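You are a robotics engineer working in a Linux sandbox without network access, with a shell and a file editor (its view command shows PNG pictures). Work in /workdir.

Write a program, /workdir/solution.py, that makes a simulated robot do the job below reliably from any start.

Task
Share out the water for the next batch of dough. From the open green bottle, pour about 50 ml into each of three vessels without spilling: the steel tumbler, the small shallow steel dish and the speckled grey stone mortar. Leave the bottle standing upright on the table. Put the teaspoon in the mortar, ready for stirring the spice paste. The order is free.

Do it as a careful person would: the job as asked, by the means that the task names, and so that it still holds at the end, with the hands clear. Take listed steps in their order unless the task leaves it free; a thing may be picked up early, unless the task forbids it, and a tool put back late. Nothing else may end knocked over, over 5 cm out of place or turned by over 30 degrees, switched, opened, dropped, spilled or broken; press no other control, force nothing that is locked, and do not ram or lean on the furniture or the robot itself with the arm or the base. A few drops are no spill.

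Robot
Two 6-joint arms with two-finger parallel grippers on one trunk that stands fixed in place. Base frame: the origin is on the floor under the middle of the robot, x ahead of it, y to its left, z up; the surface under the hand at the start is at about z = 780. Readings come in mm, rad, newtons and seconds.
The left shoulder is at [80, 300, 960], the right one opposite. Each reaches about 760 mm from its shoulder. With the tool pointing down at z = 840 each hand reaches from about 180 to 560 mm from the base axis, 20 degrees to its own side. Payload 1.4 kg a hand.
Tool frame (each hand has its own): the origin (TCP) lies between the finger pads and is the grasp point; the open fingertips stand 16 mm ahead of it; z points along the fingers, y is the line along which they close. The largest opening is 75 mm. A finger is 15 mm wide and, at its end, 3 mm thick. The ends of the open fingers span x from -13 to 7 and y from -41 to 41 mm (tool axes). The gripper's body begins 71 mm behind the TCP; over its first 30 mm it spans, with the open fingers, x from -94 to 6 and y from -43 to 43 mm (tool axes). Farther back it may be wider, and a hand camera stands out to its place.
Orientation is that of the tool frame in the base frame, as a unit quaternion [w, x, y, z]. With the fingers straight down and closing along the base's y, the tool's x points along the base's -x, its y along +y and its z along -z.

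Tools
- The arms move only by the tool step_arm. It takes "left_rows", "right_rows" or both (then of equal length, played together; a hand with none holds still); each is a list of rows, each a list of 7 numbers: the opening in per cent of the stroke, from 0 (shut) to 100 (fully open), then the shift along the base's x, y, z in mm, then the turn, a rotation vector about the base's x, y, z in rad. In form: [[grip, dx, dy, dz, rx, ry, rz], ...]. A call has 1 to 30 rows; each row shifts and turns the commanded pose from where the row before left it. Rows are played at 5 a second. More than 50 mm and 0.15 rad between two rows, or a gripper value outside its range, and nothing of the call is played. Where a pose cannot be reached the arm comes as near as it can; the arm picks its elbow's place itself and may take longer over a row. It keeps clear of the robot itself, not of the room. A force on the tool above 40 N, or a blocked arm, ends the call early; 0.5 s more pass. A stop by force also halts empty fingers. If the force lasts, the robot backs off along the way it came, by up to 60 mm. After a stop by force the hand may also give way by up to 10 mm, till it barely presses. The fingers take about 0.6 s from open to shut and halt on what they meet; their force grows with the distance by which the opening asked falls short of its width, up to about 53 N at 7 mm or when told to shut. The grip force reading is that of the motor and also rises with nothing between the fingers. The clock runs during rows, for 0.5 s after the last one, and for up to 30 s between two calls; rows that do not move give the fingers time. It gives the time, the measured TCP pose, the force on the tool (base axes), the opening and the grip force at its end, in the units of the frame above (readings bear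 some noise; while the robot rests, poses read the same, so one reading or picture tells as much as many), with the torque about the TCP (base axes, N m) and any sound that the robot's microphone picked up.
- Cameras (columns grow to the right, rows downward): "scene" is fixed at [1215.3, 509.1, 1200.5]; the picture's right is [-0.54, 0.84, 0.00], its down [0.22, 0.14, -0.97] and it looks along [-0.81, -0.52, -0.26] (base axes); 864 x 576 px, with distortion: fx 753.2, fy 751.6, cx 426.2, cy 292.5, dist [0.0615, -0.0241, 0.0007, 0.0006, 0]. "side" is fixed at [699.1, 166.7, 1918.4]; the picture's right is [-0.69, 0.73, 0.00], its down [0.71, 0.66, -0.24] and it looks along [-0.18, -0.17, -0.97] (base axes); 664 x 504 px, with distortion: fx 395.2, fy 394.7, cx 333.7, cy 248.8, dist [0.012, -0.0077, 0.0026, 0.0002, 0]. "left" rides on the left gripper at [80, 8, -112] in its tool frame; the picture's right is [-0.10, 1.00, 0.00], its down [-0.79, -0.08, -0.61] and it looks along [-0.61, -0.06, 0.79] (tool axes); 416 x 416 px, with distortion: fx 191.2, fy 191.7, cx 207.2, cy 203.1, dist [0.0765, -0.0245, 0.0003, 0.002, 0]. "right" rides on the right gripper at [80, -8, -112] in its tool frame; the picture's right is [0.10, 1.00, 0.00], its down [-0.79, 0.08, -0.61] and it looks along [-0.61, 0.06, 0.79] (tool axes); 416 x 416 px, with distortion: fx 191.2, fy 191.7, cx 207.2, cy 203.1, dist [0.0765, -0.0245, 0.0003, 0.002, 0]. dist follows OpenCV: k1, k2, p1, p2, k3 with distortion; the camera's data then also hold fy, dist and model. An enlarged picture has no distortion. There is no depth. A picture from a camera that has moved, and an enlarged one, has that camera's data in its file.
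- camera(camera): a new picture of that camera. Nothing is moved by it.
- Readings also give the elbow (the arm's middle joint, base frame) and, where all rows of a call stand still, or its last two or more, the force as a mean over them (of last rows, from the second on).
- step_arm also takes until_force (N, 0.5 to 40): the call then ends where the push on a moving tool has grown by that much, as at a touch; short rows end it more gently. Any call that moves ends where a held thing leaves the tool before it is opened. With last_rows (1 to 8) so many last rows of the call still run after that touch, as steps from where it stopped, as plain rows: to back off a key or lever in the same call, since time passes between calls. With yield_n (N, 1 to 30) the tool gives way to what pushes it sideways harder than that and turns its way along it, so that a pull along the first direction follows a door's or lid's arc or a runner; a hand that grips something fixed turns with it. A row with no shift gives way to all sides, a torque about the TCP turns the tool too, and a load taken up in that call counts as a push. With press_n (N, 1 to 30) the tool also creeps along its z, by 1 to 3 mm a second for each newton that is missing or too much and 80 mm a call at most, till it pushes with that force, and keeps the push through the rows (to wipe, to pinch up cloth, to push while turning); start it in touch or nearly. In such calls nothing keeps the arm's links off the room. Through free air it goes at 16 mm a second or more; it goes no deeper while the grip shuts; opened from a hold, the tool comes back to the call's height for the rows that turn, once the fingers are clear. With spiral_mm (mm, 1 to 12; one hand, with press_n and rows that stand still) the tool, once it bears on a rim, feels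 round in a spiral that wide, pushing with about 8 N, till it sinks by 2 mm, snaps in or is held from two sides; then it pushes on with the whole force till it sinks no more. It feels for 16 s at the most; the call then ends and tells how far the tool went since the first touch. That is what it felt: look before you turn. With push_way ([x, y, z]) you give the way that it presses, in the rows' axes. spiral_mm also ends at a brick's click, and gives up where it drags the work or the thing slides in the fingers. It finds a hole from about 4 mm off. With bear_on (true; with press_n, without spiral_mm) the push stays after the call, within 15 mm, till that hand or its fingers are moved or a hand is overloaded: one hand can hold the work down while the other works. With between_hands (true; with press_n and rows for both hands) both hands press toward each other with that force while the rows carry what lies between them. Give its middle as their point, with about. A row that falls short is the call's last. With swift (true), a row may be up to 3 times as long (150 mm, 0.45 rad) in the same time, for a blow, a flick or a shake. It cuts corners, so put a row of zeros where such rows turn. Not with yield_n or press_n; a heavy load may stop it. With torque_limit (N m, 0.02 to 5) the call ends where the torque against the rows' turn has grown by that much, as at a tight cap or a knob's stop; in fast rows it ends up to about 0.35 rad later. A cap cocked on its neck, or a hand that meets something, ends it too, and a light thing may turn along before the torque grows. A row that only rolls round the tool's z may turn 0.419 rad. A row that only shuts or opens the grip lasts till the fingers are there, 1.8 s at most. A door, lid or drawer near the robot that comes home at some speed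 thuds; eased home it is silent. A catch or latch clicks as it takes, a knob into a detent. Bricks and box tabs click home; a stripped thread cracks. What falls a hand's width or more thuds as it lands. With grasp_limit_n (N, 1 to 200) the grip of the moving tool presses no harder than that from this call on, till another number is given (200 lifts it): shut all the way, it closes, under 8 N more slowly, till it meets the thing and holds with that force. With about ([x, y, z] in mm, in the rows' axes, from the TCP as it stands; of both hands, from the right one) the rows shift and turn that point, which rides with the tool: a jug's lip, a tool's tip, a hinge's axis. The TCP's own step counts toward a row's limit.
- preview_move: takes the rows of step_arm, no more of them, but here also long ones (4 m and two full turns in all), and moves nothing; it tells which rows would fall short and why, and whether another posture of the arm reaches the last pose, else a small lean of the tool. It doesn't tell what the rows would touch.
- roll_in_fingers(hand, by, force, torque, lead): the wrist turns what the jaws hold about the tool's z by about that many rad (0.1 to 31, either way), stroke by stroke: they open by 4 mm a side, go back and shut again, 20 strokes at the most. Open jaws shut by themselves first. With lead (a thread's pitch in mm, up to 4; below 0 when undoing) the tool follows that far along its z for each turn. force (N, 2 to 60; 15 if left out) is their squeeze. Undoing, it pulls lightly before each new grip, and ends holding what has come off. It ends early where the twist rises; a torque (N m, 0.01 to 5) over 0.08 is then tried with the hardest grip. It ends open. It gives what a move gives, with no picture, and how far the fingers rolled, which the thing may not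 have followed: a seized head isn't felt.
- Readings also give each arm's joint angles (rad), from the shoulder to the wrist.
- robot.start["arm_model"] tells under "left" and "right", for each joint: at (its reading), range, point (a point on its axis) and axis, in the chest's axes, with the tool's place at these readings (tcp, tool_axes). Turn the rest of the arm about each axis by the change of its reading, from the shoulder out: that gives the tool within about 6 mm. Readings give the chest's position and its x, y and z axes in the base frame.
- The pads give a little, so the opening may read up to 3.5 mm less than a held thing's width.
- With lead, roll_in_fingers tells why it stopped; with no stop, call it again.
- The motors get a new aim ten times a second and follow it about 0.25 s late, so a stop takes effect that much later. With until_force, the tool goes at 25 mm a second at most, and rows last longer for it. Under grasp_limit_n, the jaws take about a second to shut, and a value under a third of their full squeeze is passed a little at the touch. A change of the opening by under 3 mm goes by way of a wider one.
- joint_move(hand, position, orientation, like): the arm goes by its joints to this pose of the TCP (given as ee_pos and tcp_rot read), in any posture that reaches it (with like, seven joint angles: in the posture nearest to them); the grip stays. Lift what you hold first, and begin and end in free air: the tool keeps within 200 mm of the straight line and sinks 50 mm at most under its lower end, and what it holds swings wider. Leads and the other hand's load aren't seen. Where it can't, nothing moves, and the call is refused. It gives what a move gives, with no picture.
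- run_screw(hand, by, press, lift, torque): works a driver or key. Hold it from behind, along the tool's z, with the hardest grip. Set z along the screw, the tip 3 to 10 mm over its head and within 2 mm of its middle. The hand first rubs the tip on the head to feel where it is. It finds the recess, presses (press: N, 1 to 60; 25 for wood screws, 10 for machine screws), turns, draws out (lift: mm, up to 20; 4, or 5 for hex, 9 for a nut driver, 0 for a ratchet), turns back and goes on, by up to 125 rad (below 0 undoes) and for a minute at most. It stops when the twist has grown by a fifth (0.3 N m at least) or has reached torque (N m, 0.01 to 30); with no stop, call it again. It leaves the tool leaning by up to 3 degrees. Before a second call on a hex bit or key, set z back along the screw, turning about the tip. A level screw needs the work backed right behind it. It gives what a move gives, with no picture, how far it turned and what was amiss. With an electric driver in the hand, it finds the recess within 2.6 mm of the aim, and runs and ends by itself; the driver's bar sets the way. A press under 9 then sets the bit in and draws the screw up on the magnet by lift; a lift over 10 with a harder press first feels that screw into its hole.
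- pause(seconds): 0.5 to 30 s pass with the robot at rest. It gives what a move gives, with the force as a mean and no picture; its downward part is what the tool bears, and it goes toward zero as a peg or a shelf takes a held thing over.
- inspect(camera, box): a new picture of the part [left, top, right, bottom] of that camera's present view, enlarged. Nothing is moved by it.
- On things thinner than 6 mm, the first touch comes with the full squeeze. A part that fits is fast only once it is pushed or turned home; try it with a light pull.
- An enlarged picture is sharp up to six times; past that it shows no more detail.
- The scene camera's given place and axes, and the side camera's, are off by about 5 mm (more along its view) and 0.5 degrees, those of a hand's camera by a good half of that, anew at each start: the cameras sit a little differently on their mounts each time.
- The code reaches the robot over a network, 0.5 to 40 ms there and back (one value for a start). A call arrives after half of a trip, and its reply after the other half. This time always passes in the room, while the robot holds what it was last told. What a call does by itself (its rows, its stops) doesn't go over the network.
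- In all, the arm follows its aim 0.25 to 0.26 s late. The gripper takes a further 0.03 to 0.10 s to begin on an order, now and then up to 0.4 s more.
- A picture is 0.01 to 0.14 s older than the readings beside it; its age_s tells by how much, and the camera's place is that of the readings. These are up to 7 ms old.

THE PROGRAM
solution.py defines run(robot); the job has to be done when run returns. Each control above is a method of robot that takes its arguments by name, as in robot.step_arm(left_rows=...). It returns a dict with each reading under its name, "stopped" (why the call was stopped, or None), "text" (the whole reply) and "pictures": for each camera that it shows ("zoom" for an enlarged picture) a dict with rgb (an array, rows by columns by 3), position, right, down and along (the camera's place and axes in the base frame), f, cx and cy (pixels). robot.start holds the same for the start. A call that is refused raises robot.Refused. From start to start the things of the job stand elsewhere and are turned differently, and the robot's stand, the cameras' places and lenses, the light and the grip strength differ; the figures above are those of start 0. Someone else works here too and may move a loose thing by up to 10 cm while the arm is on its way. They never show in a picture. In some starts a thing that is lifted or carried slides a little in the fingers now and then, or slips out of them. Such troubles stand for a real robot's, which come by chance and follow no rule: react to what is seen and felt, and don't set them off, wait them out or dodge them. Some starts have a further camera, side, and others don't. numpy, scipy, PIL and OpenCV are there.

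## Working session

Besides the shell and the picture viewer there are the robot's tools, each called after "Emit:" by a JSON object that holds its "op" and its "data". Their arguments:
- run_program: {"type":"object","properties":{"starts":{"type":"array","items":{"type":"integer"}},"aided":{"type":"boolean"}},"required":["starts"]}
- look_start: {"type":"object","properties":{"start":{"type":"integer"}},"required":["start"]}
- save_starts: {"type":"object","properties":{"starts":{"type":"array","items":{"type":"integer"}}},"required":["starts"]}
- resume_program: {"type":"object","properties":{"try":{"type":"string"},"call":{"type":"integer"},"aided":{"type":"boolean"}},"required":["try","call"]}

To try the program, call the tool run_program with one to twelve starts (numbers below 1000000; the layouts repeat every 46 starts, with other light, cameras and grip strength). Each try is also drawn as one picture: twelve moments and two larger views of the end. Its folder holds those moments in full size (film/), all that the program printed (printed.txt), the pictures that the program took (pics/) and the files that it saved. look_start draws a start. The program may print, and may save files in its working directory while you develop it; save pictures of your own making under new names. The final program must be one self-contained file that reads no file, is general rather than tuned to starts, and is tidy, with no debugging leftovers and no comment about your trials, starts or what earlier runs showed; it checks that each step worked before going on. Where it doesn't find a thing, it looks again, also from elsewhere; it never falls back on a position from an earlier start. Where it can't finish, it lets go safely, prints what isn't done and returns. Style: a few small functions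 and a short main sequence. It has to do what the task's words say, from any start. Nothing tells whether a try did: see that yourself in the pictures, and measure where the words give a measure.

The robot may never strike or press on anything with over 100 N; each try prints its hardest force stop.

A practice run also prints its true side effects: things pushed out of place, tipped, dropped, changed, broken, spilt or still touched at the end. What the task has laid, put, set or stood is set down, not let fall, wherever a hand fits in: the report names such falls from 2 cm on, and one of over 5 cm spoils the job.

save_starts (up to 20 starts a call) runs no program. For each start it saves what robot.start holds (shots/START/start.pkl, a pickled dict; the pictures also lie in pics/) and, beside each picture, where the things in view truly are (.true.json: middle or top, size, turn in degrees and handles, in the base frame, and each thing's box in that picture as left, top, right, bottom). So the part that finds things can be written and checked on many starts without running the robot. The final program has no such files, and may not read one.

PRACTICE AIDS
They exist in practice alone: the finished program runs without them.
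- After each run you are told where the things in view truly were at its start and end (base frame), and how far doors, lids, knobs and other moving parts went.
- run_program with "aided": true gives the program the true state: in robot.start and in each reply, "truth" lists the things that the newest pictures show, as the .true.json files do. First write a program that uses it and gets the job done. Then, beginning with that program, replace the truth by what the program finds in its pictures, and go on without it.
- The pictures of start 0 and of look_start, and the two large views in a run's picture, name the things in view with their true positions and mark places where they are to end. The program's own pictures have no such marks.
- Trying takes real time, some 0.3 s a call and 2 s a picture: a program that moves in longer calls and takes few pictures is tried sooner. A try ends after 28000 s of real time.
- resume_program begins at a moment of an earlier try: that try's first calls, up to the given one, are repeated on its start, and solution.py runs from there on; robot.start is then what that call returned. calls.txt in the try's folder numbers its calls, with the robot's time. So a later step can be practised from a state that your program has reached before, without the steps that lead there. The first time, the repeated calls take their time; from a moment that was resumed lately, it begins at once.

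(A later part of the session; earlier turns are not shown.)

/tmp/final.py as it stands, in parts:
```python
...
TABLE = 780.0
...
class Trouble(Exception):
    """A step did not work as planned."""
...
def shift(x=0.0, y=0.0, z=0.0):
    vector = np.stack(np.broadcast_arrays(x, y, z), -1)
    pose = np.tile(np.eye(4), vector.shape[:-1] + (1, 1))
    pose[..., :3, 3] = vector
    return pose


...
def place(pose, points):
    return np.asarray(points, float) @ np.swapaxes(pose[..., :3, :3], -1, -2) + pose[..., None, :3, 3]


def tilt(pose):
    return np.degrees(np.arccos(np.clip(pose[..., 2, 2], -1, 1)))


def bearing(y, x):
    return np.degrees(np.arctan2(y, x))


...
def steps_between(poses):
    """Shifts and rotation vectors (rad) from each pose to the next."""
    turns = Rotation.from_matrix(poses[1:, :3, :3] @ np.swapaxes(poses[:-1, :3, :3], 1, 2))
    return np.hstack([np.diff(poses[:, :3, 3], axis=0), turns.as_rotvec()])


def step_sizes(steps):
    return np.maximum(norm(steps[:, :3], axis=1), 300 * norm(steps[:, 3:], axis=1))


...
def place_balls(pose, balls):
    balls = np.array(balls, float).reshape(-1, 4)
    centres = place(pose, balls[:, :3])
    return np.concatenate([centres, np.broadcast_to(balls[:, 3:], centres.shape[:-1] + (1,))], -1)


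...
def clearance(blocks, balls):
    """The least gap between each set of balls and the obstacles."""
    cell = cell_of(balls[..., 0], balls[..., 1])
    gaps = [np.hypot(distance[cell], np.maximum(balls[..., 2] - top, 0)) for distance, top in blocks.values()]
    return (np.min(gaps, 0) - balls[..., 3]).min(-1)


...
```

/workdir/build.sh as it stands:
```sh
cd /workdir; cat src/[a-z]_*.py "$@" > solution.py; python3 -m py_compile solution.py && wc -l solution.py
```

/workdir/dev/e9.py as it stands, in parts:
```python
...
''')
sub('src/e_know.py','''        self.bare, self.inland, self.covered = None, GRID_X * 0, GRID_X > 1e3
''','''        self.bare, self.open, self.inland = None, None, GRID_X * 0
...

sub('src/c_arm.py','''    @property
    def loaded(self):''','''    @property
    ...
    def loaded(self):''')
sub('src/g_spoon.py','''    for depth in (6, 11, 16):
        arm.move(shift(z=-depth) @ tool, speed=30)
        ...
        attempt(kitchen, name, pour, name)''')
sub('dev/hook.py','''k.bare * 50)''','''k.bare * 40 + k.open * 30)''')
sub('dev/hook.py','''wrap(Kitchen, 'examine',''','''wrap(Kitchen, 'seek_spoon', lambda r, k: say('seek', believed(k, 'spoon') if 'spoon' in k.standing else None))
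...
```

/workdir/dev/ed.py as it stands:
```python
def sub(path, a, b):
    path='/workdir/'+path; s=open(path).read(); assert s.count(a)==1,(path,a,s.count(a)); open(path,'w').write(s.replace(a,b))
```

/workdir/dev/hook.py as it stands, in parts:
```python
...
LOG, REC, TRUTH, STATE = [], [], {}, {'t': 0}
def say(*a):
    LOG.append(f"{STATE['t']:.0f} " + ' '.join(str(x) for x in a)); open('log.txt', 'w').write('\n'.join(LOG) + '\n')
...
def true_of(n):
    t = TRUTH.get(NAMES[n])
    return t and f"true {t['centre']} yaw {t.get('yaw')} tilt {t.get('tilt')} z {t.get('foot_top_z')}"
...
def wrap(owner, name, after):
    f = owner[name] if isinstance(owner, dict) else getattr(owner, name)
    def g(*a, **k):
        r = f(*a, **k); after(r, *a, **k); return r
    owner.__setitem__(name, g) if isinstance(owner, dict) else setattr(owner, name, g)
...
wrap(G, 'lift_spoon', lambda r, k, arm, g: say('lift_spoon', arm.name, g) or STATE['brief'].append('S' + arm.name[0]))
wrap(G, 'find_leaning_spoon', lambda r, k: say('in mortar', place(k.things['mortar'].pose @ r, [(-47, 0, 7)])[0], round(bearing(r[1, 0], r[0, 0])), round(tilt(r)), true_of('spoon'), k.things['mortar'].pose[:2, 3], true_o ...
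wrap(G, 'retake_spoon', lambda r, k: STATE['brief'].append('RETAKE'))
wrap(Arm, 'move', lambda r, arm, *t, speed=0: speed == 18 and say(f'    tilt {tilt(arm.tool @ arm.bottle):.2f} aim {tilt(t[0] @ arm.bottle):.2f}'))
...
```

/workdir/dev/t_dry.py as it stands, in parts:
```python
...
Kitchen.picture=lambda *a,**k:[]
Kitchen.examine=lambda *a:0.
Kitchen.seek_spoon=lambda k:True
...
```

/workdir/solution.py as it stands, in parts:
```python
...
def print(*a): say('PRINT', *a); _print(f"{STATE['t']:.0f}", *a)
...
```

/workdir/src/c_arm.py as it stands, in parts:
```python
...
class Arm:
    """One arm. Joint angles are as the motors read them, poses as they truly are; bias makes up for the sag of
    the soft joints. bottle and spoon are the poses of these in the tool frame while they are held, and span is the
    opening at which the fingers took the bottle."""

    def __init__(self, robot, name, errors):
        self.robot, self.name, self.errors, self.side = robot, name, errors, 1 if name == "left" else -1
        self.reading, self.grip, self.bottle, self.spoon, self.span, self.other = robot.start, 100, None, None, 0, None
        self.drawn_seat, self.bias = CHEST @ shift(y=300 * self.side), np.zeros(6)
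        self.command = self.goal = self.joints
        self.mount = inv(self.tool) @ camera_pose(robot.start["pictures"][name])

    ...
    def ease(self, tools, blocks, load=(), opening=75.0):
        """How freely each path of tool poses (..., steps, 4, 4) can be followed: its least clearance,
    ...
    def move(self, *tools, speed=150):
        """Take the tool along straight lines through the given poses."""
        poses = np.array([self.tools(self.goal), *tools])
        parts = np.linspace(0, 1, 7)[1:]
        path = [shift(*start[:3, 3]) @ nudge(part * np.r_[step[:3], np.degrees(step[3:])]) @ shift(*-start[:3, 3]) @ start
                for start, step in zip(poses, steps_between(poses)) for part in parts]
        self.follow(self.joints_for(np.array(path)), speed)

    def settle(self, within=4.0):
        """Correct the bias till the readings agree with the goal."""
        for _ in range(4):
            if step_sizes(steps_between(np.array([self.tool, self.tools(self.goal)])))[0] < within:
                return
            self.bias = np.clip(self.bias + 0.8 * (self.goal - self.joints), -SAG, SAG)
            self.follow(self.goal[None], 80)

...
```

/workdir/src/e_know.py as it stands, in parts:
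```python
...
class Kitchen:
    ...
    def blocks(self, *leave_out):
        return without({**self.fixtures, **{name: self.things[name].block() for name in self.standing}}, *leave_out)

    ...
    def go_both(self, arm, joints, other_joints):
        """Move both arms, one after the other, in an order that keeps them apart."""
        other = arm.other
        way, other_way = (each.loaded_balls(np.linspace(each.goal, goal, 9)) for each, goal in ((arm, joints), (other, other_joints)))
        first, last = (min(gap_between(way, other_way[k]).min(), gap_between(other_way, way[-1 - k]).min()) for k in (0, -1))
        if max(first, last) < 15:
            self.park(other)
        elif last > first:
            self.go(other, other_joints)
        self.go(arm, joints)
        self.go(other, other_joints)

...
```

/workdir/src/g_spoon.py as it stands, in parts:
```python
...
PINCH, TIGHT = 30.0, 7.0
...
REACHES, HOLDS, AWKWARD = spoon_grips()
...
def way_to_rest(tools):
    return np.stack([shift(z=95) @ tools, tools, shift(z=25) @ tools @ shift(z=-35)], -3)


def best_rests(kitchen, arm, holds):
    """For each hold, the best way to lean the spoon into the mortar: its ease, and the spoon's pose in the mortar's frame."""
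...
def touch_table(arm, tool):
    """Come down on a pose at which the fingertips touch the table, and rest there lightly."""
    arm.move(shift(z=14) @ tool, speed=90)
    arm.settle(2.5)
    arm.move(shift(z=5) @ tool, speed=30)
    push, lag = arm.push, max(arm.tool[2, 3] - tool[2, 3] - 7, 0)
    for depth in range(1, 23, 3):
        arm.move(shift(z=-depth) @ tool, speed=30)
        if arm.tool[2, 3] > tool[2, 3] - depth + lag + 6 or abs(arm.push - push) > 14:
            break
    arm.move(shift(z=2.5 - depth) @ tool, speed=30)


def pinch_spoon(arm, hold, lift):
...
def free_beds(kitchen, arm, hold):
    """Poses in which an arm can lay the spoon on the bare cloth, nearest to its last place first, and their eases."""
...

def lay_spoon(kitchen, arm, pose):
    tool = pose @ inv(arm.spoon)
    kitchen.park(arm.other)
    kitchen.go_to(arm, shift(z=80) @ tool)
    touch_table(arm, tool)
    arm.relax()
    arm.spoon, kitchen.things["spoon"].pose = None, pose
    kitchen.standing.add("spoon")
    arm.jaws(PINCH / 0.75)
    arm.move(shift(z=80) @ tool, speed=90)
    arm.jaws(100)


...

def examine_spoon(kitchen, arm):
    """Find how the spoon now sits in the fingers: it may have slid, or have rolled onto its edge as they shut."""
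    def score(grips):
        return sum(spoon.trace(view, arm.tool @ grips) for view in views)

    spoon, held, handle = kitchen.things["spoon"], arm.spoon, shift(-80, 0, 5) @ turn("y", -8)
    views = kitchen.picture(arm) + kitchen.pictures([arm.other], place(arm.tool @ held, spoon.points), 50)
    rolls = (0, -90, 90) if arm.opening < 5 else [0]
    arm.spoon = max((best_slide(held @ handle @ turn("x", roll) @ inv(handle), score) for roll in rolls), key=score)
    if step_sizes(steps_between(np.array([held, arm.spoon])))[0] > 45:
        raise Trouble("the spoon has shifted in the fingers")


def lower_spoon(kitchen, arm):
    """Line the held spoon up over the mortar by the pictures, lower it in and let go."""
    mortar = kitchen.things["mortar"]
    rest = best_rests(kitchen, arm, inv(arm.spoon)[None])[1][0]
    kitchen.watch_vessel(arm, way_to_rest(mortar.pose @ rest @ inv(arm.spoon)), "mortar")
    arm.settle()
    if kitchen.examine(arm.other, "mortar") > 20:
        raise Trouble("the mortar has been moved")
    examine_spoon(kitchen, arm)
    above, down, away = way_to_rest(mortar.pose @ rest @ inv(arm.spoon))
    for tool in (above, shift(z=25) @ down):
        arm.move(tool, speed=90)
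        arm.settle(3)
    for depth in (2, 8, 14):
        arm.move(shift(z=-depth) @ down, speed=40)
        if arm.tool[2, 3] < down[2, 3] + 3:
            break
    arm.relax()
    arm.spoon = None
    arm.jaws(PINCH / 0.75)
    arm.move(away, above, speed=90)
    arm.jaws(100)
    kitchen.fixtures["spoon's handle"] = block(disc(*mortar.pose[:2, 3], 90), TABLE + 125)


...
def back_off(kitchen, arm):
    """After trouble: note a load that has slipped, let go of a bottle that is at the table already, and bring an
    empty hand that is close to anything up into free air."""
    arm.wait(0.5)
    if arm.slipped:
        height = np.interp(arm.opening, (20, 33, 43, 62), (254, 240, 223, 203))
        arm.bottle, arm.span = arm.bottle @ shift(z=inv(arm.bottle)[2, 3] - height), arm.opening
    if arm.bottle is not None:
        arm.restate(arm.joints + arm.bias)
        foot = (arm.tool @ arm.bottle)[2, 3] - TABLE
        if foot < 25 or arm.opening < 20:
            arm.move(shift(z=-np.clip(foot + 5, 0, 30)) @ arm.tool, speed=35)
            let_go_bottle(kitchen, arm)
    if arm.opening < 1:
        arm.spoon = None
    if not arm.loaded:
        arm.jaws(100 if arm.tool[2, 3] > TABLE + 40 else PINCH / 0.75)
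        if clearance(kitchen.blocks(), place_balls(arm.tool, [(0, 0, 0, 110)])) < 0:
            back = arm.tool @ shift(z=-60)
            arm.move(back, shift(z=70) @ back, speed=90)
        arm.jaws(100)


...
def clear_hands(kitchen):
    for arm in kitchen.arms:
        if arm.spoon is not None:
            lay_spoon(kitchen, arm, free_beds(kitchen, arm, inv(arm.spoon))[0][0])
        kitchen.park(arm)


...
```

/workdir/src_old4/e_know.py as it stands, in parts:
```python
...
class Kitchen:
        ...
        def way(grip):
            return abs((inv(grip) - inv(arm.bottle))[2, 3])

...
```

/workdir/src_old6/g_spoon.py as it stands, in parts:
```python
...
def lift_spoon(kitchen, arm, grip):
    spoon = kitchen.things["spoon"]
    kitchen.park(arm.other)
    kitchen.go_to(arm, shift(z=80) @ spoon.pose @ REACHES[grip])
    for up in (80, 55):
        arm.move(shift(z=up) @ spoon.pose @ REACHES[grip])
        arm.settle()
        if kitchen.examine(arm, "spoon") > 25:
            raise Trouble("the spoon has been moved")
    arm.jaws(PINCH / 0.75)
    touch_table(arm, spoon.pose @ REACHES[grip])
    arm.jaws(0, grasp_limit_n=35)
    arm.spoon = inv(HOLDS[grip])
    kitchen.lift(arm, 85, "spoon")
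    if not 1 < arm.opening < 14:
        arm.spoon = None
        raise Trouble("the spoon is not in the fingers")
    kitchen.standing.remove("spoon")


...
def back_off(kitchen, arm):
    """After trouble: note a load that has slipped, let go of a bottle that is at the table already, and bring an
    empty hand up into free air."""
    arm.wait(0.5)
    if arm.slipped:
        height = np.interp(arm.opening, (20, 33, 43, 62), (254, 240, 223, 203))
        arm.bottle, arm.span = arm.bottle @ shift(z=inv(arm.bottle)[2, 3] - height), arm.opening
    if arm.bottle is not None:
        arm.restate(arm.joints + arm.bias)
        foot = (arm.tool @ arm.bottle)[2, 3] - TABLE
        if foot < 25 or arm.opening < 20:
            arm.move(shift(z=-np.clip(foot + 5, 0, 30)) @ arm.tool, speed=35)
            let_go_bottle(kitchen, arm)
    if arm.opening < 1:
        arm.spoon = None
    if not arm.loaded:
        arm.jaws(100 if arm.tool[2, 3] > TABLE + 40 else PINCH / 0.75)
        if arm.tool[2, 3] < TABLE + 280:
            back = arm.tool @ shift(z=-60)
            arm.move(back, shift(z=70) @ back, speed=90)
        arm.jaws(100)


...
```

```bash
cd /workdir; cp src_old6/g_spoon.py src/g_spoon.py; cat > /tmp/e.py <<'E'
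import sys; sys.path.insert(0,'dev')
from ed import sub
sub('src/g_spoon.py','''abs(arm.push - push) > 14:
            break
''','''abs(arm.push - push) > 14:
            break
    if abs(arm.push - push) > 10:
        arm.move(shift(z=3 - depth) @ tool, speed=30)
''')
sub('src/g_spoon.py','''        if arm.tool[2, 3] < TABLE + 280:
''','''        if clearance(kitchen.blocks(), place_balls(arm.tool, [(0, 0, 0, 110)])) < 0:
''')
sub('src/g_spoon.py','''and bring an
    empty hand up into free air."""''','''and bring an
    empty hand that is close to anything up into free air."""''')
sub('src/g_spoon.py','''    arm.spoon = inv(HOLDS[grip])
''','''    arm.spoon, arm.hold = inv(HOLDS[grip]), HOLDS[grip]
''')
sub('src/g_spoon.py','''def lay_spoon(kitchen, arm, pose):
    tool = pose @ inv(arm.spoon)
''','''def lay_spoon(kitchen, arm, pose=None):
    """Lay the spoon on the table as it was taken up, on the nearest free spot if no pose is given."""
    pose = free_beds(kitchen, arm, arm.hold)[0][0] if pose is None else pose
    tool = pose @ arm.hold
''')
sub('src/g_spoon.py','''lay_spoon(kitchen, arm, free_beds(kitchen, arm, inv(arm.spoon))[0][0])''','''lay_spoon(kitchen, arm)''')
sub('src/g_spoon.py','''    rest = best_rests(kitchen, arm, inv(arm.spoon)[None])[1][0]
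    kitchen.watch_vessel''','''    (room,), (rest,) = best_rests(kitchen, arm, inv(arm.spoon)[None])
    if room < 0:
        lay_spoon(kitchen, arm)
        raise Trouble("the spoon has to be taken afresh")
    kitchen.watch_vessel''')
sub('src/g_spoon.py','''    if step_sizes(steps_between(np.array([held, arm.spoon])))[0] > 45:
        raise Trouble("the spoon has shifted in the fingers")
''','''    return step_sizes(steps_between(np.array([held, arm.spoon])))[0]
''')
sub('src/g_spoon.py','''or have rolled onto its edge as they shut."""''','''or have rolled onto its edge as they shut.
    Returns by how much it has shifted."""''')
sub('src/g_spoon.py','''    examine_spoon(kitchen, arm)
    above, down, away = way_to_rest(mortar.pose @ rest @ inv(arm.spoon))
    for tool in (above, shift(z=25) @ down):
        arm.move(tool, speed=90)
        arm.settle(3)
''','''    shifted = examine_spoon(kitchen, arm)
    above, down, away = way = way_to_rest(mortar.pose @ rest @ inv(arm.spoon))
    if shifted > 45 or arm.ease(way[None], kitchen.blocks(), opening=PINCH)[0] < -4:
        raise Trouble("the spoon has shifted in the fingers")
    arm.move(above, shift(z=25) @ down, speed=90)
    arm.settle(3)
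''')
sub('src/c_arm.py','''bottle and spoon are the poses of these in the tool frame while they are held, and span is the
    opening at which the fingers took the bottle."""''','''bottle and spoon are the poses of these in the tool frame while they are held; span is the
    opening at which the fingers took the bottle, and hold is the tool's pose on the spoon as they took that."""''')
sub('src/c_arm.py','''        self.reading, self.grip, self.bottle, self.spoon, self.span, self.other = robot.start, 100, None, None, 0, None
''','''        self.reading, self.grip, self.other = robot.start, 100, None
        self.bottle, self.span, self.spoon, self.hold = None, 0, None, None
''')
sub('src/e_know.py','''        """Move both arms, one after the other, in an order that keeps them apart."""''','''        """Move both arms, one after the other, in an order that keeps them apart; given the choice, this arm last."""''')
sub('src/e_know.py','''        elif last > first:''','''        elif last > min(first, 60):''')
sub('dev/hook.py','''wrap(G, 'find_leaning_spoon', lambda r, k: say('in mortar', place(k.things['mortar'].pose @ r, [(-47, 0, 7)])[0], round(bearing(r[1, 0], r[0, 0])), round(tilt(r)), true_of('spoon'), k.things['mortar'].pose[:2, 3], true_of('mortar')) or STATE['brief'].append('in'))
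wrap(G, 'retake_spoon', lambda r, k: STATE['brief'].append('RETAKE'))''','''wrap(G, 'spoon_in_mortar', lambda r, k: say('in mortar', r, true_of('spoon'), true_of('mortar')) or STATE['brief'].append(f'in={r}'))
wrap(G, 'lay_spoon', lambda r, k, *a: say('laid') or STATE['brief'].append('laid'))''')
E
python3 /tmp/e.py; sh build.sh dev/hook.py; sed -i 's/^Kitchen.examine=lambda \*a:0\./Kitchen.examine=lambda *a:0./' dev/t_dry.py; cd dev; timeout 500 python3 t_dry.py 2 7 26
```

```text
1635 solution.py
2 sim 313s calls 198 cpu 27 gap 60 {'bottle': (322, -45), 'spoon': (394, 39)} up[  0   0 130] edge 255>255 lift:r 158 140 132 110 89 84 51 37 stand:r[415 128] up[-30  90  85] edge 48>93 lift_spoon:r lay_spoon_handy up[ 0  0 85] edge 139>139 lift_spoon:r [-128  161  319] [-155  107  367] [-172   47  397]
7 sim 315s calls 176 cpu 26 gap 47 {'bottle': (322, 52), 'spoon': (240, 24)} up[ 30 -90 130] edge 52>84 lift:l 158 140 132 110 90 84 54 39 35 stand:l[464 151] up[60 90 85] edge 24>84 lift_spoon:r [  8  -6 347] [-63  63 407] [-15 -66 379]
26 sim 256s calls 164 cpu 23 gap 59 {'bottle': (322, -96), 'spoon': (244, 60)} up[  0   0 130] edge 144>144 lift:r 158 140 132 110 89 84 51 37 stand:r[ 559 -279] up[90  0 85] edge 60>152 lift_spoon:r [  2  45 372] [-64  63 406] [-39 -45 358]
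```

Emit:
{"op": "run_program", "data": {"starts": [94,123,118,95,97,98,100,102,103,104,105,106], "aided": true}}

```text
start 94: the program ran to its end; ended at 623 s after 498 calls; force stops 0; side effects: none; picture: runs/029_start94/film.png
truly, at the start (base frame, mm): green water bottle middle [711.0, -112.0, 907.0], turned 123.0 degrees; steel tumbler middle [636.0, -33.0, 828.0], turned 24.0 degrees; small steel dish middle [414.0, -37.0, 795.0], turned -69.0 degrees; mortar middle [788.0, -402.0, 825.0], turned 144.0 degrees; work table top [534.0, 463.0, 780.0], turned -45.0 degrees; teaspoon middle [677.0, -366.0, 787.0], turned -135.0 degrees; striped board middle [433.0, 376.0, 788.0], turned -28.0 degrees; dough strand middle [463.0, 400.0, 798.0]; bottle cap middle [474.0, -148.0, 789.0], turned -45.0 degrees; hanging ring middle [289.0, 449.0, 785.0], turned to -0.4 degrees (shut -1.0, open 100.0); dough ring middle [519.0, 510.0, 786.0]; dough ring middle [540.0, 499.0, 786.0]; dough ring middle [499.0, 525.0, 786.0]; dough ring middle [563.0, 490.0, 786.0]; dough ring middle [481.0, 541.0, 786.0]; dough lump middle [666.0, 296.0, 812.0]
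truly, at the end (base frame, mm): green water bottle middle [426.0, 134.0, 907.0], turned 152.0 degrees; steel tumbler middle [636.0, -33.0, 828.0], turned 24.0 degrees; small steel dish middle [414.0, -37.0, 795.0], turned -69.0 degrees; mortar middle [788.0, -402.0, 825.0], turned 144.0 degrees; work table top [534.0, 463.0, 780.0], turned -45.0 degrees; teaspoon middle [793.0, -366.0, 857.0], turned -86.0 degrees; pail lid middle [93.0, 615.0, 1048.0], turned -45.0 degrees; white pail middle [93.0, 615.0, 916.0], turned -45.0 degrees; small steel tin lid middle [296.0, 656.0, 846.0], turned -45.0 degrees; hanging ring middle [289.0, 449.0, 785.0], turned to -0.4 degrees (shut -1.0, open 100.0); small steel tin middle [296.0, 656.0, 815.0], turned -45.0 degrees; dough strand middle [463.0, 400.0, 798.0]; striped board middle [433.0, 376.0, 788.0], turned -28.0 degrees
truly, parts that move: hanging ring turns from -1 (shut) to 100 (open) degrees: -0.4 at the start, -0.4 to -0.4 on the way, -0.4 at the end; kitchen scale tare button slides from 0 (shut) to 2 (open) mm: -0 at the start, -0 to -0 on the way, -0 at the end
623 real 1811 p p c p p c p c Lr 181 m 167 m 148 m 134 tx Lr t 116 t 92 t 86 d 60 d 42 d 36 p c Sr laid Sr in=True

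start 123: the program ran to its end; ended at 534 s after 427 calls; force stops 0; side effects: none; picture: runs/029_start123/film.png
truly, at the start (base frame, mm): green water bottle middle [294.0, -70.0, 907.0], turned -105.0 degrees; steel tumbler middle [456.0, -107.0, 828.0], turned 59.0 degrees; small steel dish middle [414.0, 24.0, 795.0], turned -162.0 degrees; mortar middle [453.0, -442.0, 825.0], turned -175.0 degrees; work table top [755.0, 400.0, 780.0], turned -90.0 degrees; teaspoon middle [334.0, -253.0, 787.0], turned -85.0 degrees; kitchen scale tare button middle [604.0, -405.0, 799.0], slid to -0.0 (shut 0.0, open 2.0); striped board middle [622.0, 409.0, 788.0], turned -73.0 degrees; dough strand middle [660.0, 405.0, 798.0]; kitchen scale middle [690.0, -350.0, 789.0], turned -90.0 degrees; bottle cap middle [280.0, 10.0, 789.0], turned -90.0 degrees; hanging ring middle [572.0, 563.0, 785.0], turned to -0.4 degrees (shut -1.0, open 100.0); dough scrap middle [676.0, 134.0, 794.0]; dough lump middle [730.0, 188.0, 812.0]; steel mixing bowl middle [735.0, 148.0, 821.0], turned -90.0 degrees; dough ring middle [785.0, 421.0, 786.0]
truly, at the end (base frame, mm): green water bottle middle [612.0, -131.0, 907.0], turned -161.0 degrees; steel tumbler middle [456.0, -107.0, 828.0], turned 59.0 degrees; small steel dish middle [414.0, 24.0, 795.0], turned -162.0 degrees; mortar middle [453.0, -442.0, 825.0], turned -175.0 degrees; work table top [755.0, 400.0, 780.0], turned -90.0 degrees; teaspoon middle [474.0, -407.0, 859.0], turned -116.0 degrees
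truly, parts that move: kitchen scale tare button slides from 0 (shut) to 2 (open) mm: -0 at the start, -0 to -0 on the way, -0 at the end; hanging ring turns from -1 (shut) to 100 (open) degrees: -0.4 at the start, -0.4 to -0.4 on the way, -0.4 at the end
466 spoon: the spoon has been moved
534 real 1609 p c Lr 182 m 156 m 136 m 128 t 94 t 80 d 51 d 40 Lr d 28 p c p c Sr in=True

start 118: the program ran to its end; ended at 679 s after 577 calls; force stops 0; side effects: none; picture: runs/029_start118/film.png
truly, at the start (base frame, mm): green water bottle middle [411.0, -142.0, 907.0], turned -165.0 degrees; steel tumbler middle [586.0, -127.0, 828.0], turned -41.0 degrees; small steel dish middle [391.0, 57.0, 795.0], turned 165.0 degrees; mortar middle [456.0, -530.0, 825.0], turned 52.0 degrees; work table top [805.0, 300.0, 780.0], turned -90.0 degrees; teaspoon middle [321.0, -264.0, 787.0], turned -99.0 degrees; bottle cap middle [330.0, -90.0, 789.0], turned -90.0 degrees; striped board middle [672.0, 309.0, 788.0], turned -73.0 degrees; hanging ring middle [622.0, 463.0, 785.0], turned to -0.4 degrees (shut -1.0, open 100.0); dough strand middle [710.0, 305.0, 798.0]; kitchen scale tare button middle [654.0, -505.0, 799.0], slid to -0.0 (shut 0.0, open 2.0); kitchen scale middle [740.0, -450.0, 789.0], turned -90.0 degrees; dough scrap middle [726.0, 34.0, 794.0]; dough lump middle [780.0, 88.0, 812.0]; dough ring middle [824.0, 369.0, 786.0]; dough ring middle [828.0, 344.0, 786.0]
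truly, at the end (base frame, mm): green water bottle middle [550.0, 29.0, 907.0], turned -170.0 degrees; steel tumbler middle [586.0, -127.0, 828.0], turned -41.0 degrees; small steel dish middle [391.0, 57.0, 795.0], turned 165.0 degrees; mortar middle [456.0, -530.0, 825.0], turned 52.0 degrees; work table top [805.0, 300.0, 780.0], turned -90.0 degrees; teaspoon middle [482.0, -503.0, 857.0], turned -134.0 degrees; pail lid middle [600.0, 720.0, 1048.0], turned -90.0 degrees
truly, parts that move: hanging ring turns from -1 (shut) to 100 (open) degrees: -0.4 at the start, -0.4 to -0.4 on the way, -0.4 at the end; kitchen scale tare button slides from 0 (shut) to 2 (open) mm: -0 at the start, -0 to -0 on the way, -0 at the end
679 real 1813 p c Lr 184 m 176 Lr m 152 mx Lr m 134 t 112 t 91 Lr tx Lr t 84 d 55 d 32 p c Sr in=True

start 95: the program ran to its end; ended at 574 s after 468 calls; force stops 0; side effects: none; picture: runs/029_start95/film.png
truly, at the start (base frame, mm): green water bottle middle [438.0, -166.0, 907.0], turned -17.0 degrees; steel tumbler middle [610.0, -122.0, 828.0], turned 150.0 degrees; small steel dish middle [389.0, 73.0, 795.0], turned -71.0 degrees; mortar middle [402.0, -458.0, 825.0], turned 102.0 degrees; work table top [805.0, 350.0, 780.0], turned -90.0 degrees; teaspoon middle [317.0, -316.0, 787.0], turned 148.0 degrees; bottle cap middle [330.0, -40.0, 789.0], turned -90.0 degrees; striped board middle [672.0, 359.0, 788.0], turned -73.0 degrees; kitchen scale tare button middle [654.0, -455.0, 799.0], slid to -0.0 (shut 0.0, open 2.0); dough strand middle [710.0, 355.0, 798.0]; kitchen scale middle [740.0, -400.0, 789.0], turned -90.0 degrees; dough scrap middle [726.0, 84.0, 794.0]; dough lump middle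 [780.0, 138.0, 812.0]; steel mixing bowl middle [785.0, 98.0, 821.0], turned -90.0 degrees; dough ring middle [828.0, 394.0, 786.0]
truly, at the end (base frame, mm): green water bottle middle [545.0, 14.0, 907.0], turned 31.0 degrees; steel tumbler middle [610.0, -122.0, 828.0], turned 150.0 degrees; small steel dish middle [389.0, 73.0, 795.0], turned -71.0 degrees; mortar middle [402.0, -458.0, 825.0], turned 102.0 degrees; work table top [805.0, 350.0, 780.0], turned -90.0 degrees; teaspoon middle [429.0, -431.0, 858.0], turned -131.0 degrees; pail lid middle [600.0, 770.0, 1048.0], turned -90.0 degrees
truly, parts that move: kitchen scale tare button slides from 0 (shut) to 2 (open) mm: -0 at the start, -0 to -0 on the way, -0 at the end
574 real 1676 p c Lr 178 m 154 m 136 m 128 t 100 tx Lr tx Lr t 86 t 82 d 50 d 34 p c Sr in=True

start 97: the program ran to its end; ended at 437 s after 353 calls; force stops 0; side effects: none; picture: runs/029_start97/film.png
truly, at the start (base frame, mm): green water bottle middle [488.0, -239.0, 907.0], turned 89.0 degrees; steel tumbler middle [558.0, -115.0, 828.0], turned -93.0 degrees; small steel dish middle [399.0, 124.0, 795.0], turned -54.0 degrees; mortar middle [410.0, -483.0, 825.0], turned 60.0 degrees; work table top [805.0, 350.0, 780.0], turned -90.0 degrees; teaspoon middle [309.0, -146.0, 787.0], turned 14.0 degrees; bottle cap middle [330.0, -40.0, 789.0], turned -90.0 degrees; striped board middle [672.0, 359.0, 788.0], turned -73.0 degrees; dough strand middle [710.0, 355.0, 798.0]; kitchen scale tare button middle [654.0, -455.0, 799.0], slid to -0.0 (shut 0.0, open 2.0); dough scrap middle [726.0, 84.0, 794.0]; dough lump middle [780.0, 138.0, 812.0]; steel mixing bowl middle [785.0, 98.0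, 821.0], turned -90.0 degrees
truly, at the end (base frame, mm): green water bottle middle [530.0, 26.0, 907.0], turned 93.0 degrees; steel tumbler middle [558.0, -115.0, 828.0], turned -93.0 degrees; small steel dish middle [399.0, 124.0, 795.0], turned -54.0 degrees; mortar middle [410.0, -483.0, 825.0], turned 60.0 degrees; work table top [805.0, 350.0, 780.0], turned -90.0 degrees; teaspoon middle [435.0, -457.0, 857.0], turned -135.0 degrees
truly, parts that move: kitchen scale tare button slides from 0 (shut) to 2 (open) mm: -0 at the start, -0 to -0 on the way, -0 at the end
437 real 1409 p c Lr 180 m 148 m 134 t 91 t 81 d 45 d 31 p c Sr laid Sr in=True

start 98: the program ran to its end; ended at 451 s after 376 calls; force stops 0; side effects: none; picture: runs/029_start98/film.png
truly, at the start (base frame, mm): green water bottle middle [425.0, -228.0, 907.0], turned 82.0 degrees; steel tumbler middle [657.0, -199.0, 828.0], turned 38.0 degrees; small steel dish middle [481.0, 101.0, 795.0], turned -158.0 degrees; mortar middle [443.0, -399.0, 825.0], turned 73.0 degrees; work table top [805.0, 350.0, 780.0], turned -90.0 degrees; teaspoon middle [322.0, -334.0, 787.0], turned -81.0 degrees; kitchen scale tare button middle [654.0, -455.0, 799.0], slid to -0.0 (shut 0.0, open 2.0); kitchen scale middle [740.0, -400.0, 789.0], turned -90.0 degrees; striped board middle [672.0, 359.0, 788.0], turned -73.0 degrees; bottle cap middle [330.0, -40.0, 789.0], turned -90.0 degrees; dough strand middle [710.0, 355.0, 798.0]; dough scrap middle [726.0, 84.0, 794.0]; dough lump middle [780.0, 138.0, 812.0]; steel mixing bowl middle [785.0, 98.0, 821.0], turned -90.0 degrees
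truly, at the end (base frame, mm): green water bottle middle [536.0, -110.0, 907.0], turned 122.0 degrees; steel tumbler middle [657.0, -199.0, 828.0], turned 38.0 degrees; small steel dish middle [481.0, 101.0, 795.0], turned -158.0 degrees; mortar middle [443.0, -399.0, 825.0], turned 73.0 degrees; work table top [805.0, 350.0, 780.0], turned -90.0 degrees; teaspoon middle [477.0, -416.0, 857.0], turned 147.0 degrees
truly, parts that move: kitchen scale tare button slides from 0 (shut) to 2 (open) mm: -0 at the start, -0 to -0 on the way, -0 at the end
452 real 1548 p c Lr 184 m 160 m 141 m 132 t 98 t 86 t 80 d 51 d 32 p c Sr in=True

start 100: the program ran to its end; ended at 586 s after 494 calls; force stops 0; side effects: none; picture: runs/029_start100/film.png
truly, at the start (base frame, mm): green water bottle middle [540.0, -167.0, 907.0], turned -121.0 degrees; steel tumbler middle [690.0, -169.0, 828.0], turned 72.0 degrees; small steel dish middle [451.0, 96.0, 795.0], turned 76.0 degrees; mortar middle [458.0, -346.0, 825.0], turned -10.0 degrees; work table top [805.0, 350.0, 780.0], turned -90.0 degrees; teaspoon middle [294.0, -181.0, 787.0], turned 138.0 degrees; bottle cap middle [330.0, -40.0, 789.0], turned -90.0 degrees; striped board middle [672.0, 359.0, 788.0], turned -73.0 degrees; dough strand middle [710.0, 355.0, 798.0]; kitchen scale tare button middle [654.0, -455.0, 799.0], slid to -0.0 (shut 0.0, open 2.0); dough scrap middle [726.0, 84.0, 794.0]; dough lump middle [780.0, 138.0, 812.0]; steel mixing bowl middle [785.0, 98.0, 821.0], turned -90.0 degrees
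truly, at the end (base frame, mm): green water bottle middle [511.0, -34.0, 907.0], turned -124.0 degrees; steel tumbler middle [690.0, -169.0, 828.0], turned 72.0 degrees; small steel dish middle [451.0, 96.0, 795.0], turned 76.0 degrees; mortar middle [458.0, -346.0, 825.0], turned -10.0 degrees; work table top [805.0, 350.0, 780.0], turned -90.0 degrees; teaspoon middle [467.0, -380.0, 856.0], turned 102.0 degrees
truly, parts that move: kitchen scale tare button slides from 0 (shut) to 2 (open) mm: -0 at the start, -0 to -0 on the way, -0 at the end
362 tumbler: the bottle has slipped
586 real 1761 p p c Lr 184 mx Lr m 162 m 138 m 133 t 108 t 90 Lr t 83 d 49 d 36 p c Sr in=True

start 102: the program ran to its end; ended at 539 s after 458 calls; force stops 0; side effects: none; picture: runs/029_start102/film.png
truly, at the start (base frame, mm): green water bottle middle [424.0, -82.0, 907.0], turned -125.0 degrees; steel tumbler middle [577.0, -96.0, 828.0], turned 23.0 degrees; small steel dish middle [516.0, 50.0, 795.0], turned -118.0 degrees; mortar middle [471.0, -258.0, 825.0], turned 74.0 degrees; work table top [755.0, 400.0, 780.0], turned -90.0 degrees; teaspoon middle [267.0, -362.0, 787.0], turned 167.0 degrees; striped board middle [622.0, 409.0, 788.0], turned -73.0 degrees; dough strand middle [660.0, 405.0, 798.0]; bottle cap middle [280.0, 10.0, 789.0], turned -90.0 degrees; hanging ring middle [572.0, 563.0, 785.0], turned to -0.4 degrees (shut -1.0, open 100.0); kitchen scale tare button middle [604.0, -405.0, 799.0], slid to -0.0 (shut 0.0, open 2.0); dough scrap middle [676.0, 134.0, 794.0]; dough lump middle [730.0, 188.0, 812.0]; steel mixing bowl middle [735.0, 148.0, 821.0], turned -90.0 degrees; kitchen scale middle [690.0, -350.0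, 789.0], turned -90.0 degrees; dough ring middle [785.0, 421.0, 786.0]
truly, at the end (base frame, mm): green water bottle middle [364.0, 176.0, 907.0], turned -106.0 degrees; steel tumbler middle [577.0, -96.0, 828.0], turned 23.0 degrees; small steel dish middle [516.0, 50.0, 795.0], turned -118.0 degrees; mortar middle [471.0, -258.0, 825.0], turned 74.0 degrees; work table top [755.0, 400.0, 780.0], turned -90.0 degrees; teaspoon middle [481.0, -296.0, 858.0], turned 103.0 degrees
truly, parts that move: hanging ring turns from -1 (shut) to 100 (open) degrees: -0.4 at the start, -0.4 to -0.4 on the way, -0.4 at the end; kitchen scale tare button slides from 0 (shut) to 2 (open) mm: -0 at the start, -0 to -0 on the way, -0 at the end
539 real 1696 p c Lr 179 m 146 m 134 m 125 t 92 t 82 t 75 d 44 d 30 dx Lr d 25 p c Sr in=True

start 103: the program ran to its end; ended at 433 s after 350 calls; force stops 0; side effects: none; picture: runs/029_start103/film.png
truly, at the start (base frame, mm): green water bottle middle [411.0, -15.0, 907.0], turned 88.0 degrees; steel tumbler middle [601.0, -225.0, 828.0], turned -133.0 degrees; small steel dish middle [524.0, 70.0, 795.0], turned -85.0 degrees; mortar middle [412.0, -445.0, 825.0], turned 18.0 degrees; teaspoon middle [324.0, -229.0, 787.0], turned 88.0 degrees; bottle cap middle [330.0, -40.0, 789.0], turned -90.0 degrees; striped board middle [672.0, 359.0, 788.0], turned -73.0 degrees; kitchen scale tare button middle [654.0, -455.0, 799.0], slid to -0.0 (shut 0.0, open 2.0); hanging ring middle [622.0, 513.0, 785.0], turned to -0.4 degrees (shut -1.0, open 100.0); dough strand middle [710.0, 355.0, 798.0]; kitchen scale middle [740.0, -400.0, 789.0], turned -90.0 degrees; dough scrap middle [726.0,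 84.0, 794.0]; dough lump middle [780.0, 138.0, 812.0]; steel mixing bowl middle [785.0, 98.0, 821.0], turned -90.0 degrees
truly, at the end (base frame, mm): green water bottle middle [357.0, 137.0, 907.0], turned 96.0 degrees; steel tumbler middle [601.0, -225.0, 828.0], turned -133.0 degrees; small steel dish middle [524.0, 70.0, 795.0], turned -85.0 degrees; mortar middle [412.0, -445.0, 825.0], turned 18.0 degrees; teaspoon middle [440.0, -431.0, 854.0], turned -151.0 degrees
truly, parts that move: kitchen scale tare button slides from 0 (shut) to 2 (open) mm: -0 at the start, -0 to -0 on the way, -0 at the end; hanging ring turns from -1 (shut) to 100 (open) degrees: -0.4 at the start, -0.4 to -0.4 on the way, -0.4 at the end
433 real 1463 p c Lr 182 m 149 m 133 t 104 t 89 t 80 d 48 d 31 p c Sr in=True

start 104: the program ran to its end; ended at 450 s after 366 calls; force stops 0; side effects: none; picture: runs/029_start104/film.png
truly, at the start (base frame, mm): green water bottle middle [432.0, -223.0, 907.0], turned -114.0 degrees; steel tumbler middle [457.0, -12.0, 828.0], turned 85.0 degrees; small steel dish middle [442.0, 121.0, 795.0], turned 59.0 degrees; mortar middle [432.0, -411.0, 825.0], turned 127.0 degrees; work table top [755.0, 400.0, 780.0], turned -90.0 degrees; teaspoon middle [272.0, -314.0, 787.0], turned 46.0 degrees; kitchen scale tare button middle [604.0, -405.0, 799.0], slid to -0.0 (shut 0.0, open 2.0); kitchen scale middle [690.0, -350.0, 789.0], turned -90.0 degrees; striped board middle [622.0, 409.0, 788.0], turned -73.0 degrees; dough strand middle [660.0, 405.0, 798.0]; hanging ring middle [572.0, 563.0, 785.0], turned to -0.4 degrees (shut -1.0, open 100.0); bottle cap middle [280.0, 10.0, 789.0], turned -90.0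 degrees; dough scrap middle [676.0, 134.0, 794.0]; dough lump middle [730.0, 188.0, 812.0]; steel mixing bowl middle [735.0, 148.0, 821.0], turned -90.0 degrees; dough ring middle [785.0, 421.0, 786.0]
truly, at the end (base frame, mm): green water bottle middle [577.0, -109.0, 907.0], turned -83.0 degrees; steel tumbler middle [457.0, -12.0, 828.0], turned 85.0 degrees; small steel dish middle [442.0, 121.0, 795.0], turned 59.0 degrees; mortar middle [432.0, -411.0, 825.0], turned 127.0 degrees; work table top [755.0, 400.0, 780.0], turned -90.0 degrees; teaspoon middle [459.0, -389.0, 856.0], turned -150.0 degrees
truly, parts that move: kitchen scale tare button slides from 0 (shut) to 2 (open) mm: -0 at the start, -0 to -0 on the way, -0 at the end; hanging ring turns from -1 (shut) to 100 (open) degrees: -0.4 at the start, -0.4 to -0.4 on the way, -0.4 at the end
416 spoon: the spoon has shifted in the fingers
450 real 1456 p c Lr 180 m 150 m 132 t 94 t 82 d 58 d 30 p c Sr in=True

start 105: the program ran to its end; ended at 560 s after 472 calls; force stops 0; side effects: none; picture: runs/029_start105/film.png
truly, at the start (base frame, mm): green water bottle middle [331.0, -145.0, 907.0], turned -158.0 degrees; steel tumbler middle [502.0, -56.0, 828.0], turned 142.0 degrees; small steel dish middle [514.0, 67.0, 795.0], turned 79.0 degrees; mortar middle [530.0, -442.0, 825.0], turned -27.0 degrees; work table top [805.0, 350.0, 780.0], turned -90.0 degrees; teaspoon middle [308.0, -258.0, 787.0], turned 33.0 degrees; bottle cap middle [330.0, -40.0, 789.0], turned -90.0 degrees; striped board middle [672.0, 359.0, 788.0], turned -73.0 degrees; kitchen scale tare button middle [654.0, -455.0, 799.0], slid to -0.0 (shut 0.0, open 2.0); hanging ring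 middle [622.0, 513.0, 785.0], turned to -0.4 degrees (shut -1.0, open 100.0); dough strand middle [710.0, 355.0, 798.0]; kitchen scale middle [740.0, -400.0, 789.0], turned -90.0 degrees; dough scrap middle [726.0, 84.0, 794.0]; dough lump middle [780.0, 138.0, 812.0]; steel mixing bowl middle [785.0, 98.0, 821.0], turned -90.0 degrees
truly, at the end (base frame, mm): green water bottle middle [658.0, -208.0, 907.0], turned 163.0 degrees; steel tumbler middle [502.0, -56.0, 828.0], turned 142.0 degrees; small steel dish middle [514.0, 67.0, 795.0], turned 79.0 degrees; mortar middle [530.0, -442.0, 825.0], turned -27.0 degrees; work table top [805.0, 350.0, 780.0], turned -90.0 degrees; teaspoon middle [495.0, -452.0, 857.0], turned 18.0 degrees
truly, parts that move: kitchen scale tare button slides from 0 (shut) to 2 (open) mm: -0 at the start, -0 to -0 on the way, -0 at the end; hanging ring turns from -1 (shut) to 100 (open) degrees: -0.4 at the start, -0.4 to -0.4 on the way, -0.4 at the end
484 spoon: the spoon is not in the fingers
526 spoon: the spoon has shifted in the fingers
560 real 1756 p c LrN Lr 180 m 154 m 136 m 130 t 106 t 90 t 82 d 52 d 36 d 28 p c p c Sr in=True

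start 106: the program ran to its end; ended at 384 s after 315 calls; force stops 0; side effects: none; picture: runs/029_start106/film.png
truly, at the start (base frame, mm): green water bottle middle [452.0, -117.0, 907.0], turned 10.0 degrees; steel tumbler middle [563.0, -189.0, 828.0], turned 24.0 degrees; small steel dish middle [412.0, 140.0, 795.0], turned -74.0 degrees; mortar middle [534.0, -422.0, 825.0], turned -113.0 degrees; work table top [805.0, 350.0, 780.0], turned -90.0 degrees; teaspoon middle [294.0, -398.0, 787.0], turned 127.0 degrees; bottle cap middle [330.0, -40.0, 789.0], turned -90.0 degrees; striped board middle [672.0, 359.0, 788.0], turned -73.0 degrees; kitchen scale tare button middle [654.0, -455.0, 799.0], slid to -0.0 (shut 0.0, open 2.0); dough strand middle [710.0, 355.0, 798.0]; kitchen scale middle [740.0, -400.0, 789.0], turned -90.0 degrees; dough scrap middle [726.0, 84.0, 794.0]; dough lump middle [780.0, 138.0, 812.0]; steel mixing bowl middle [785.0, 98.0, 821.0], turned -90.0 degrees
truly, at the end (base frame, mm): green water bottle middle [566.0, -20.0, 907.0], turned 28.0 degrees; steel tumbler middle [563.0, -189.0, 828.0], turned 24.0 degrees; small steel dish middle [412.0, 140.0, 795.0], turned -74.0 degrees; mortar middle [534.0, -422.0, 825.0], turned -113.0 degrees; work table top [805.0, 350.0, 780.0], turned -90.0 degrees; teaspoon middle [570.0, -432.0, 857.0], turned 167.0 degrees
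truly, parts that move: kitchen scale tare button slides from 0 (shut) to 2 (open) mm: -0 at the start, -0 to -0 on the way, -0 at the end
384 real 1305 p c Lr 184 m 148 m 138 t 100 t 88 d 50 d 36 p c Sr in=True
```

```bash
cd /workdir; rm -rf src_old7; cp -r src src_old7; sh build.sh; python3 - <<'E'
import ast,re
src=open('/workdir/solution.py').read(); tree=ast.parse(src)
names=set()
for n in ast.walk(tree):
    if isinstance(n,(ast.FunctionDef,ast.ClassDef)): names.add(n.name)
    if isinstance(n,ast.Name) and isinstance(n.ctx,ast.Store): names.add(n.id)
    if isinstance(n,ast.Attribute) and isinstance(n.ctx,ast.Store): names.add(n.attr)
    if isinstance(n,ast.arg): names.add(n.arg)
    if isinstance(n,ast.alias): names.add((n.asname or n.name))
loads={n.id for n in ast.walk(tree) if isinstance(n,ast.Name) and isinstance(n.ctx,ast.Load)}|{n.attr for n in ast.walk(tree) if isinstance(n,ast.Attribute) and isinstance(n.ctx,ast.Load)}
print('never read:',sorted(names-loads))
for f in ast.walk(tree):
    if isinstance(f,ast.FunctionDef):
        st={n.id for n in ast.walk(f) if isinstance(n,ast.Name) and isinstance(n.ctx,ast.Store)}|{a.arg for a in f.args.args}
        ld={n.id for n in ast.walk(f) if isinstance(n,ast.Name) and isinstance(n.ctx,ast.Load)}
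        u=st-ld-{'_','self'}
        if u: print(f.name,u)
print('longest functions',sorted([(f.end_lineno-f.lineno+1,f.name) for f in ast.walk(tree) if isinstance(f,ast.FunctionDef)])[-5:])
print('longest line',max(map(len,src.split('\n'))))
E
grep -n -i "open(\|truth\|pickle\|imwrite\|debug\|trial\|todo\|sleep\|earlier\|practice" solution.py; grep -n "print(" solution.py; grep -n "#" solution.py | grep -v "# -----"
```

```text
1562 solution.py
never read: ['_', '__getitem__', '__init__', 'run']
longest functions [(23, 'follow'), (23, 'survey'), (27, 'lower_spoon'), (32, 'tip'), (37, 'adjust')]
longest line 147
1549:            print(f"{name}: {trouble}")
1550:    print(f"Not done: {name}")
```

```bash
cd /workdir; grep -n "def seek_spoon" -A 26 solution.py; grep -n "^def lower_spoon" -A 45 solution.py
```

```text
884:    def seek_spoon(self):
885-        """Look at one patch of the open cloth after another, and then closely at whatever may be the spoon, till a match
886-        leaves no doubt; else take the best that a hand's camera bears out. Returns whether there was any."""
887-        self.standing.discard("spoon")
888-        spoon, spots, (votes, best) = self.things["spoon"], table_spots(6), (SURE, None)
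889-        spots = spots[self.open[cell_of(spots[:, 0], spots[:, 1])]]
890-        for patch in PATCHES if spoon.pose is None else [spoon.pose[:3, 3], *PATCHES]:
891-            views = self.look_down(patch, 160)
892-            if locate(views, spoon, spots, 2):
893-                views += self.look_down(place(spoon.pose, spoon.points).mean(0), 70)
894-                sightings = locate(views, spoon, spots, 2)
895-                if spoon.votes > votes and any(view.arm for view, *_ in sightings):
896-                    votes, best = spoon.votes, (spoon.pose, sightings)
897-            if votes > 2 * SURE:
898-                break
899-        if best:
900-            spoon.pose, sightings = best
901-            adjust(self.errors, sightings)
902-            self.standing.add("spoon")
903-            self.fixtures = {name: block((distance == 0) & (spoon.block()[0] > 20), top) if "clutter" in name else (distance, top)
904-                             for name, (distance, top) in self.fixtures.items() if "spoon" not in name}
905-        return best is not None
906-
907-    def watch(self, arm, tools, marks, wish, *leave_out):
908-        """Bring an arm to the first of the tool poses that it is to work through, and the other arm's camera to
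909-        near a wished place, where it is out of the way and sees most of the marks, a little above its own fingers."""
910-        watcher, work, target = arm.other, arm.joints_for(tools), marks.mean(0)
1449:def lower_spoon(kitchen, arm):
1450-    """Line the held spoon up over the mortar by the pictures, lower it in and let go."""
1451-    mortar = kitchen.things["mortar"]
1452-    (room,), (rest,) = best_rests(kitchen, arm, inv(arm.spoon)[None])
1453-    if room < 0:
1454-        lay_spoon(kitchen, arm)
1455-        raise Trouble("the spoon has to be taken afresh")
1456-    kitchen.watch_vessel(arm, way_to_rest(mortar.pose @ rest @ inv(arm.spoon)), "mortar")
1457-    arm.settle()
1458-    if kitchen.examine(arm.other, "mortar") > 20:
1459-        raise Trouble("the mortar has been moved")
1460-    shifted = examine_spoon(kitchen, arm)
1461-    above, down, away = way = way_to_rest(mortar.pose @ rest @ inv(arm.spoon))
1462-    if shifted > 45 or arm.ease(way[None], kitchen.blocks(), opening=PINCH)[0] < -4:
1463-        raise Trouble("the spoon has shifted in the fingers")
1464-    arm.move(above, shift(z=25) @ down, speed=90)
1465-    arm.settle(3)
1466-    for depth in (2, 8, 14):
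1467-        arm.move(shift(z=-depth) @ down, speed=40)
1468-        if arm.tool[2, 3] < down[2, 3] + 3:
1469-            break
1470-    arm.relax()
1471-    arm.spoon = None
1472-    arm.jaws(PINCH / 0.75)
1473-    arm.move(away, above, speed=90)
1474-    arm.jaws(100)
1475-    kitchen.fixtures["spoon's handle"] = block(disc(*mortar.pose[:2, 3], 90), TABLE + 125)
1476-
1477-
1478-def put_spoon(kitchen):
1479-    kitchen.need("mortar")
1480-    arm = next((arm for arm in kitchen.arms if arm.spoon is not None), None)
1481-    if arm or kitchen.seek_spoon():
1482-        lower_spoon(kitchen, arm or take_spoon(kitchen))
1483-    if not spoon_in_mortar(kitchen):
1484-        raise Trouble("the spoon is not to be seen in the mortar")
1485-
1486-
1487-# ---------------------------------------------------------------- the job
1488-
1489-def rise(arm):
1490-    """Take the hand up from its starting place, to where nothing on the table reaches."""
1491-    up = shift(z=95) @ arm.tool
1492-    arm.move(up, shift(*up[:2, 3], 1095) @ turn("y", 140))
1493-
1494-
```

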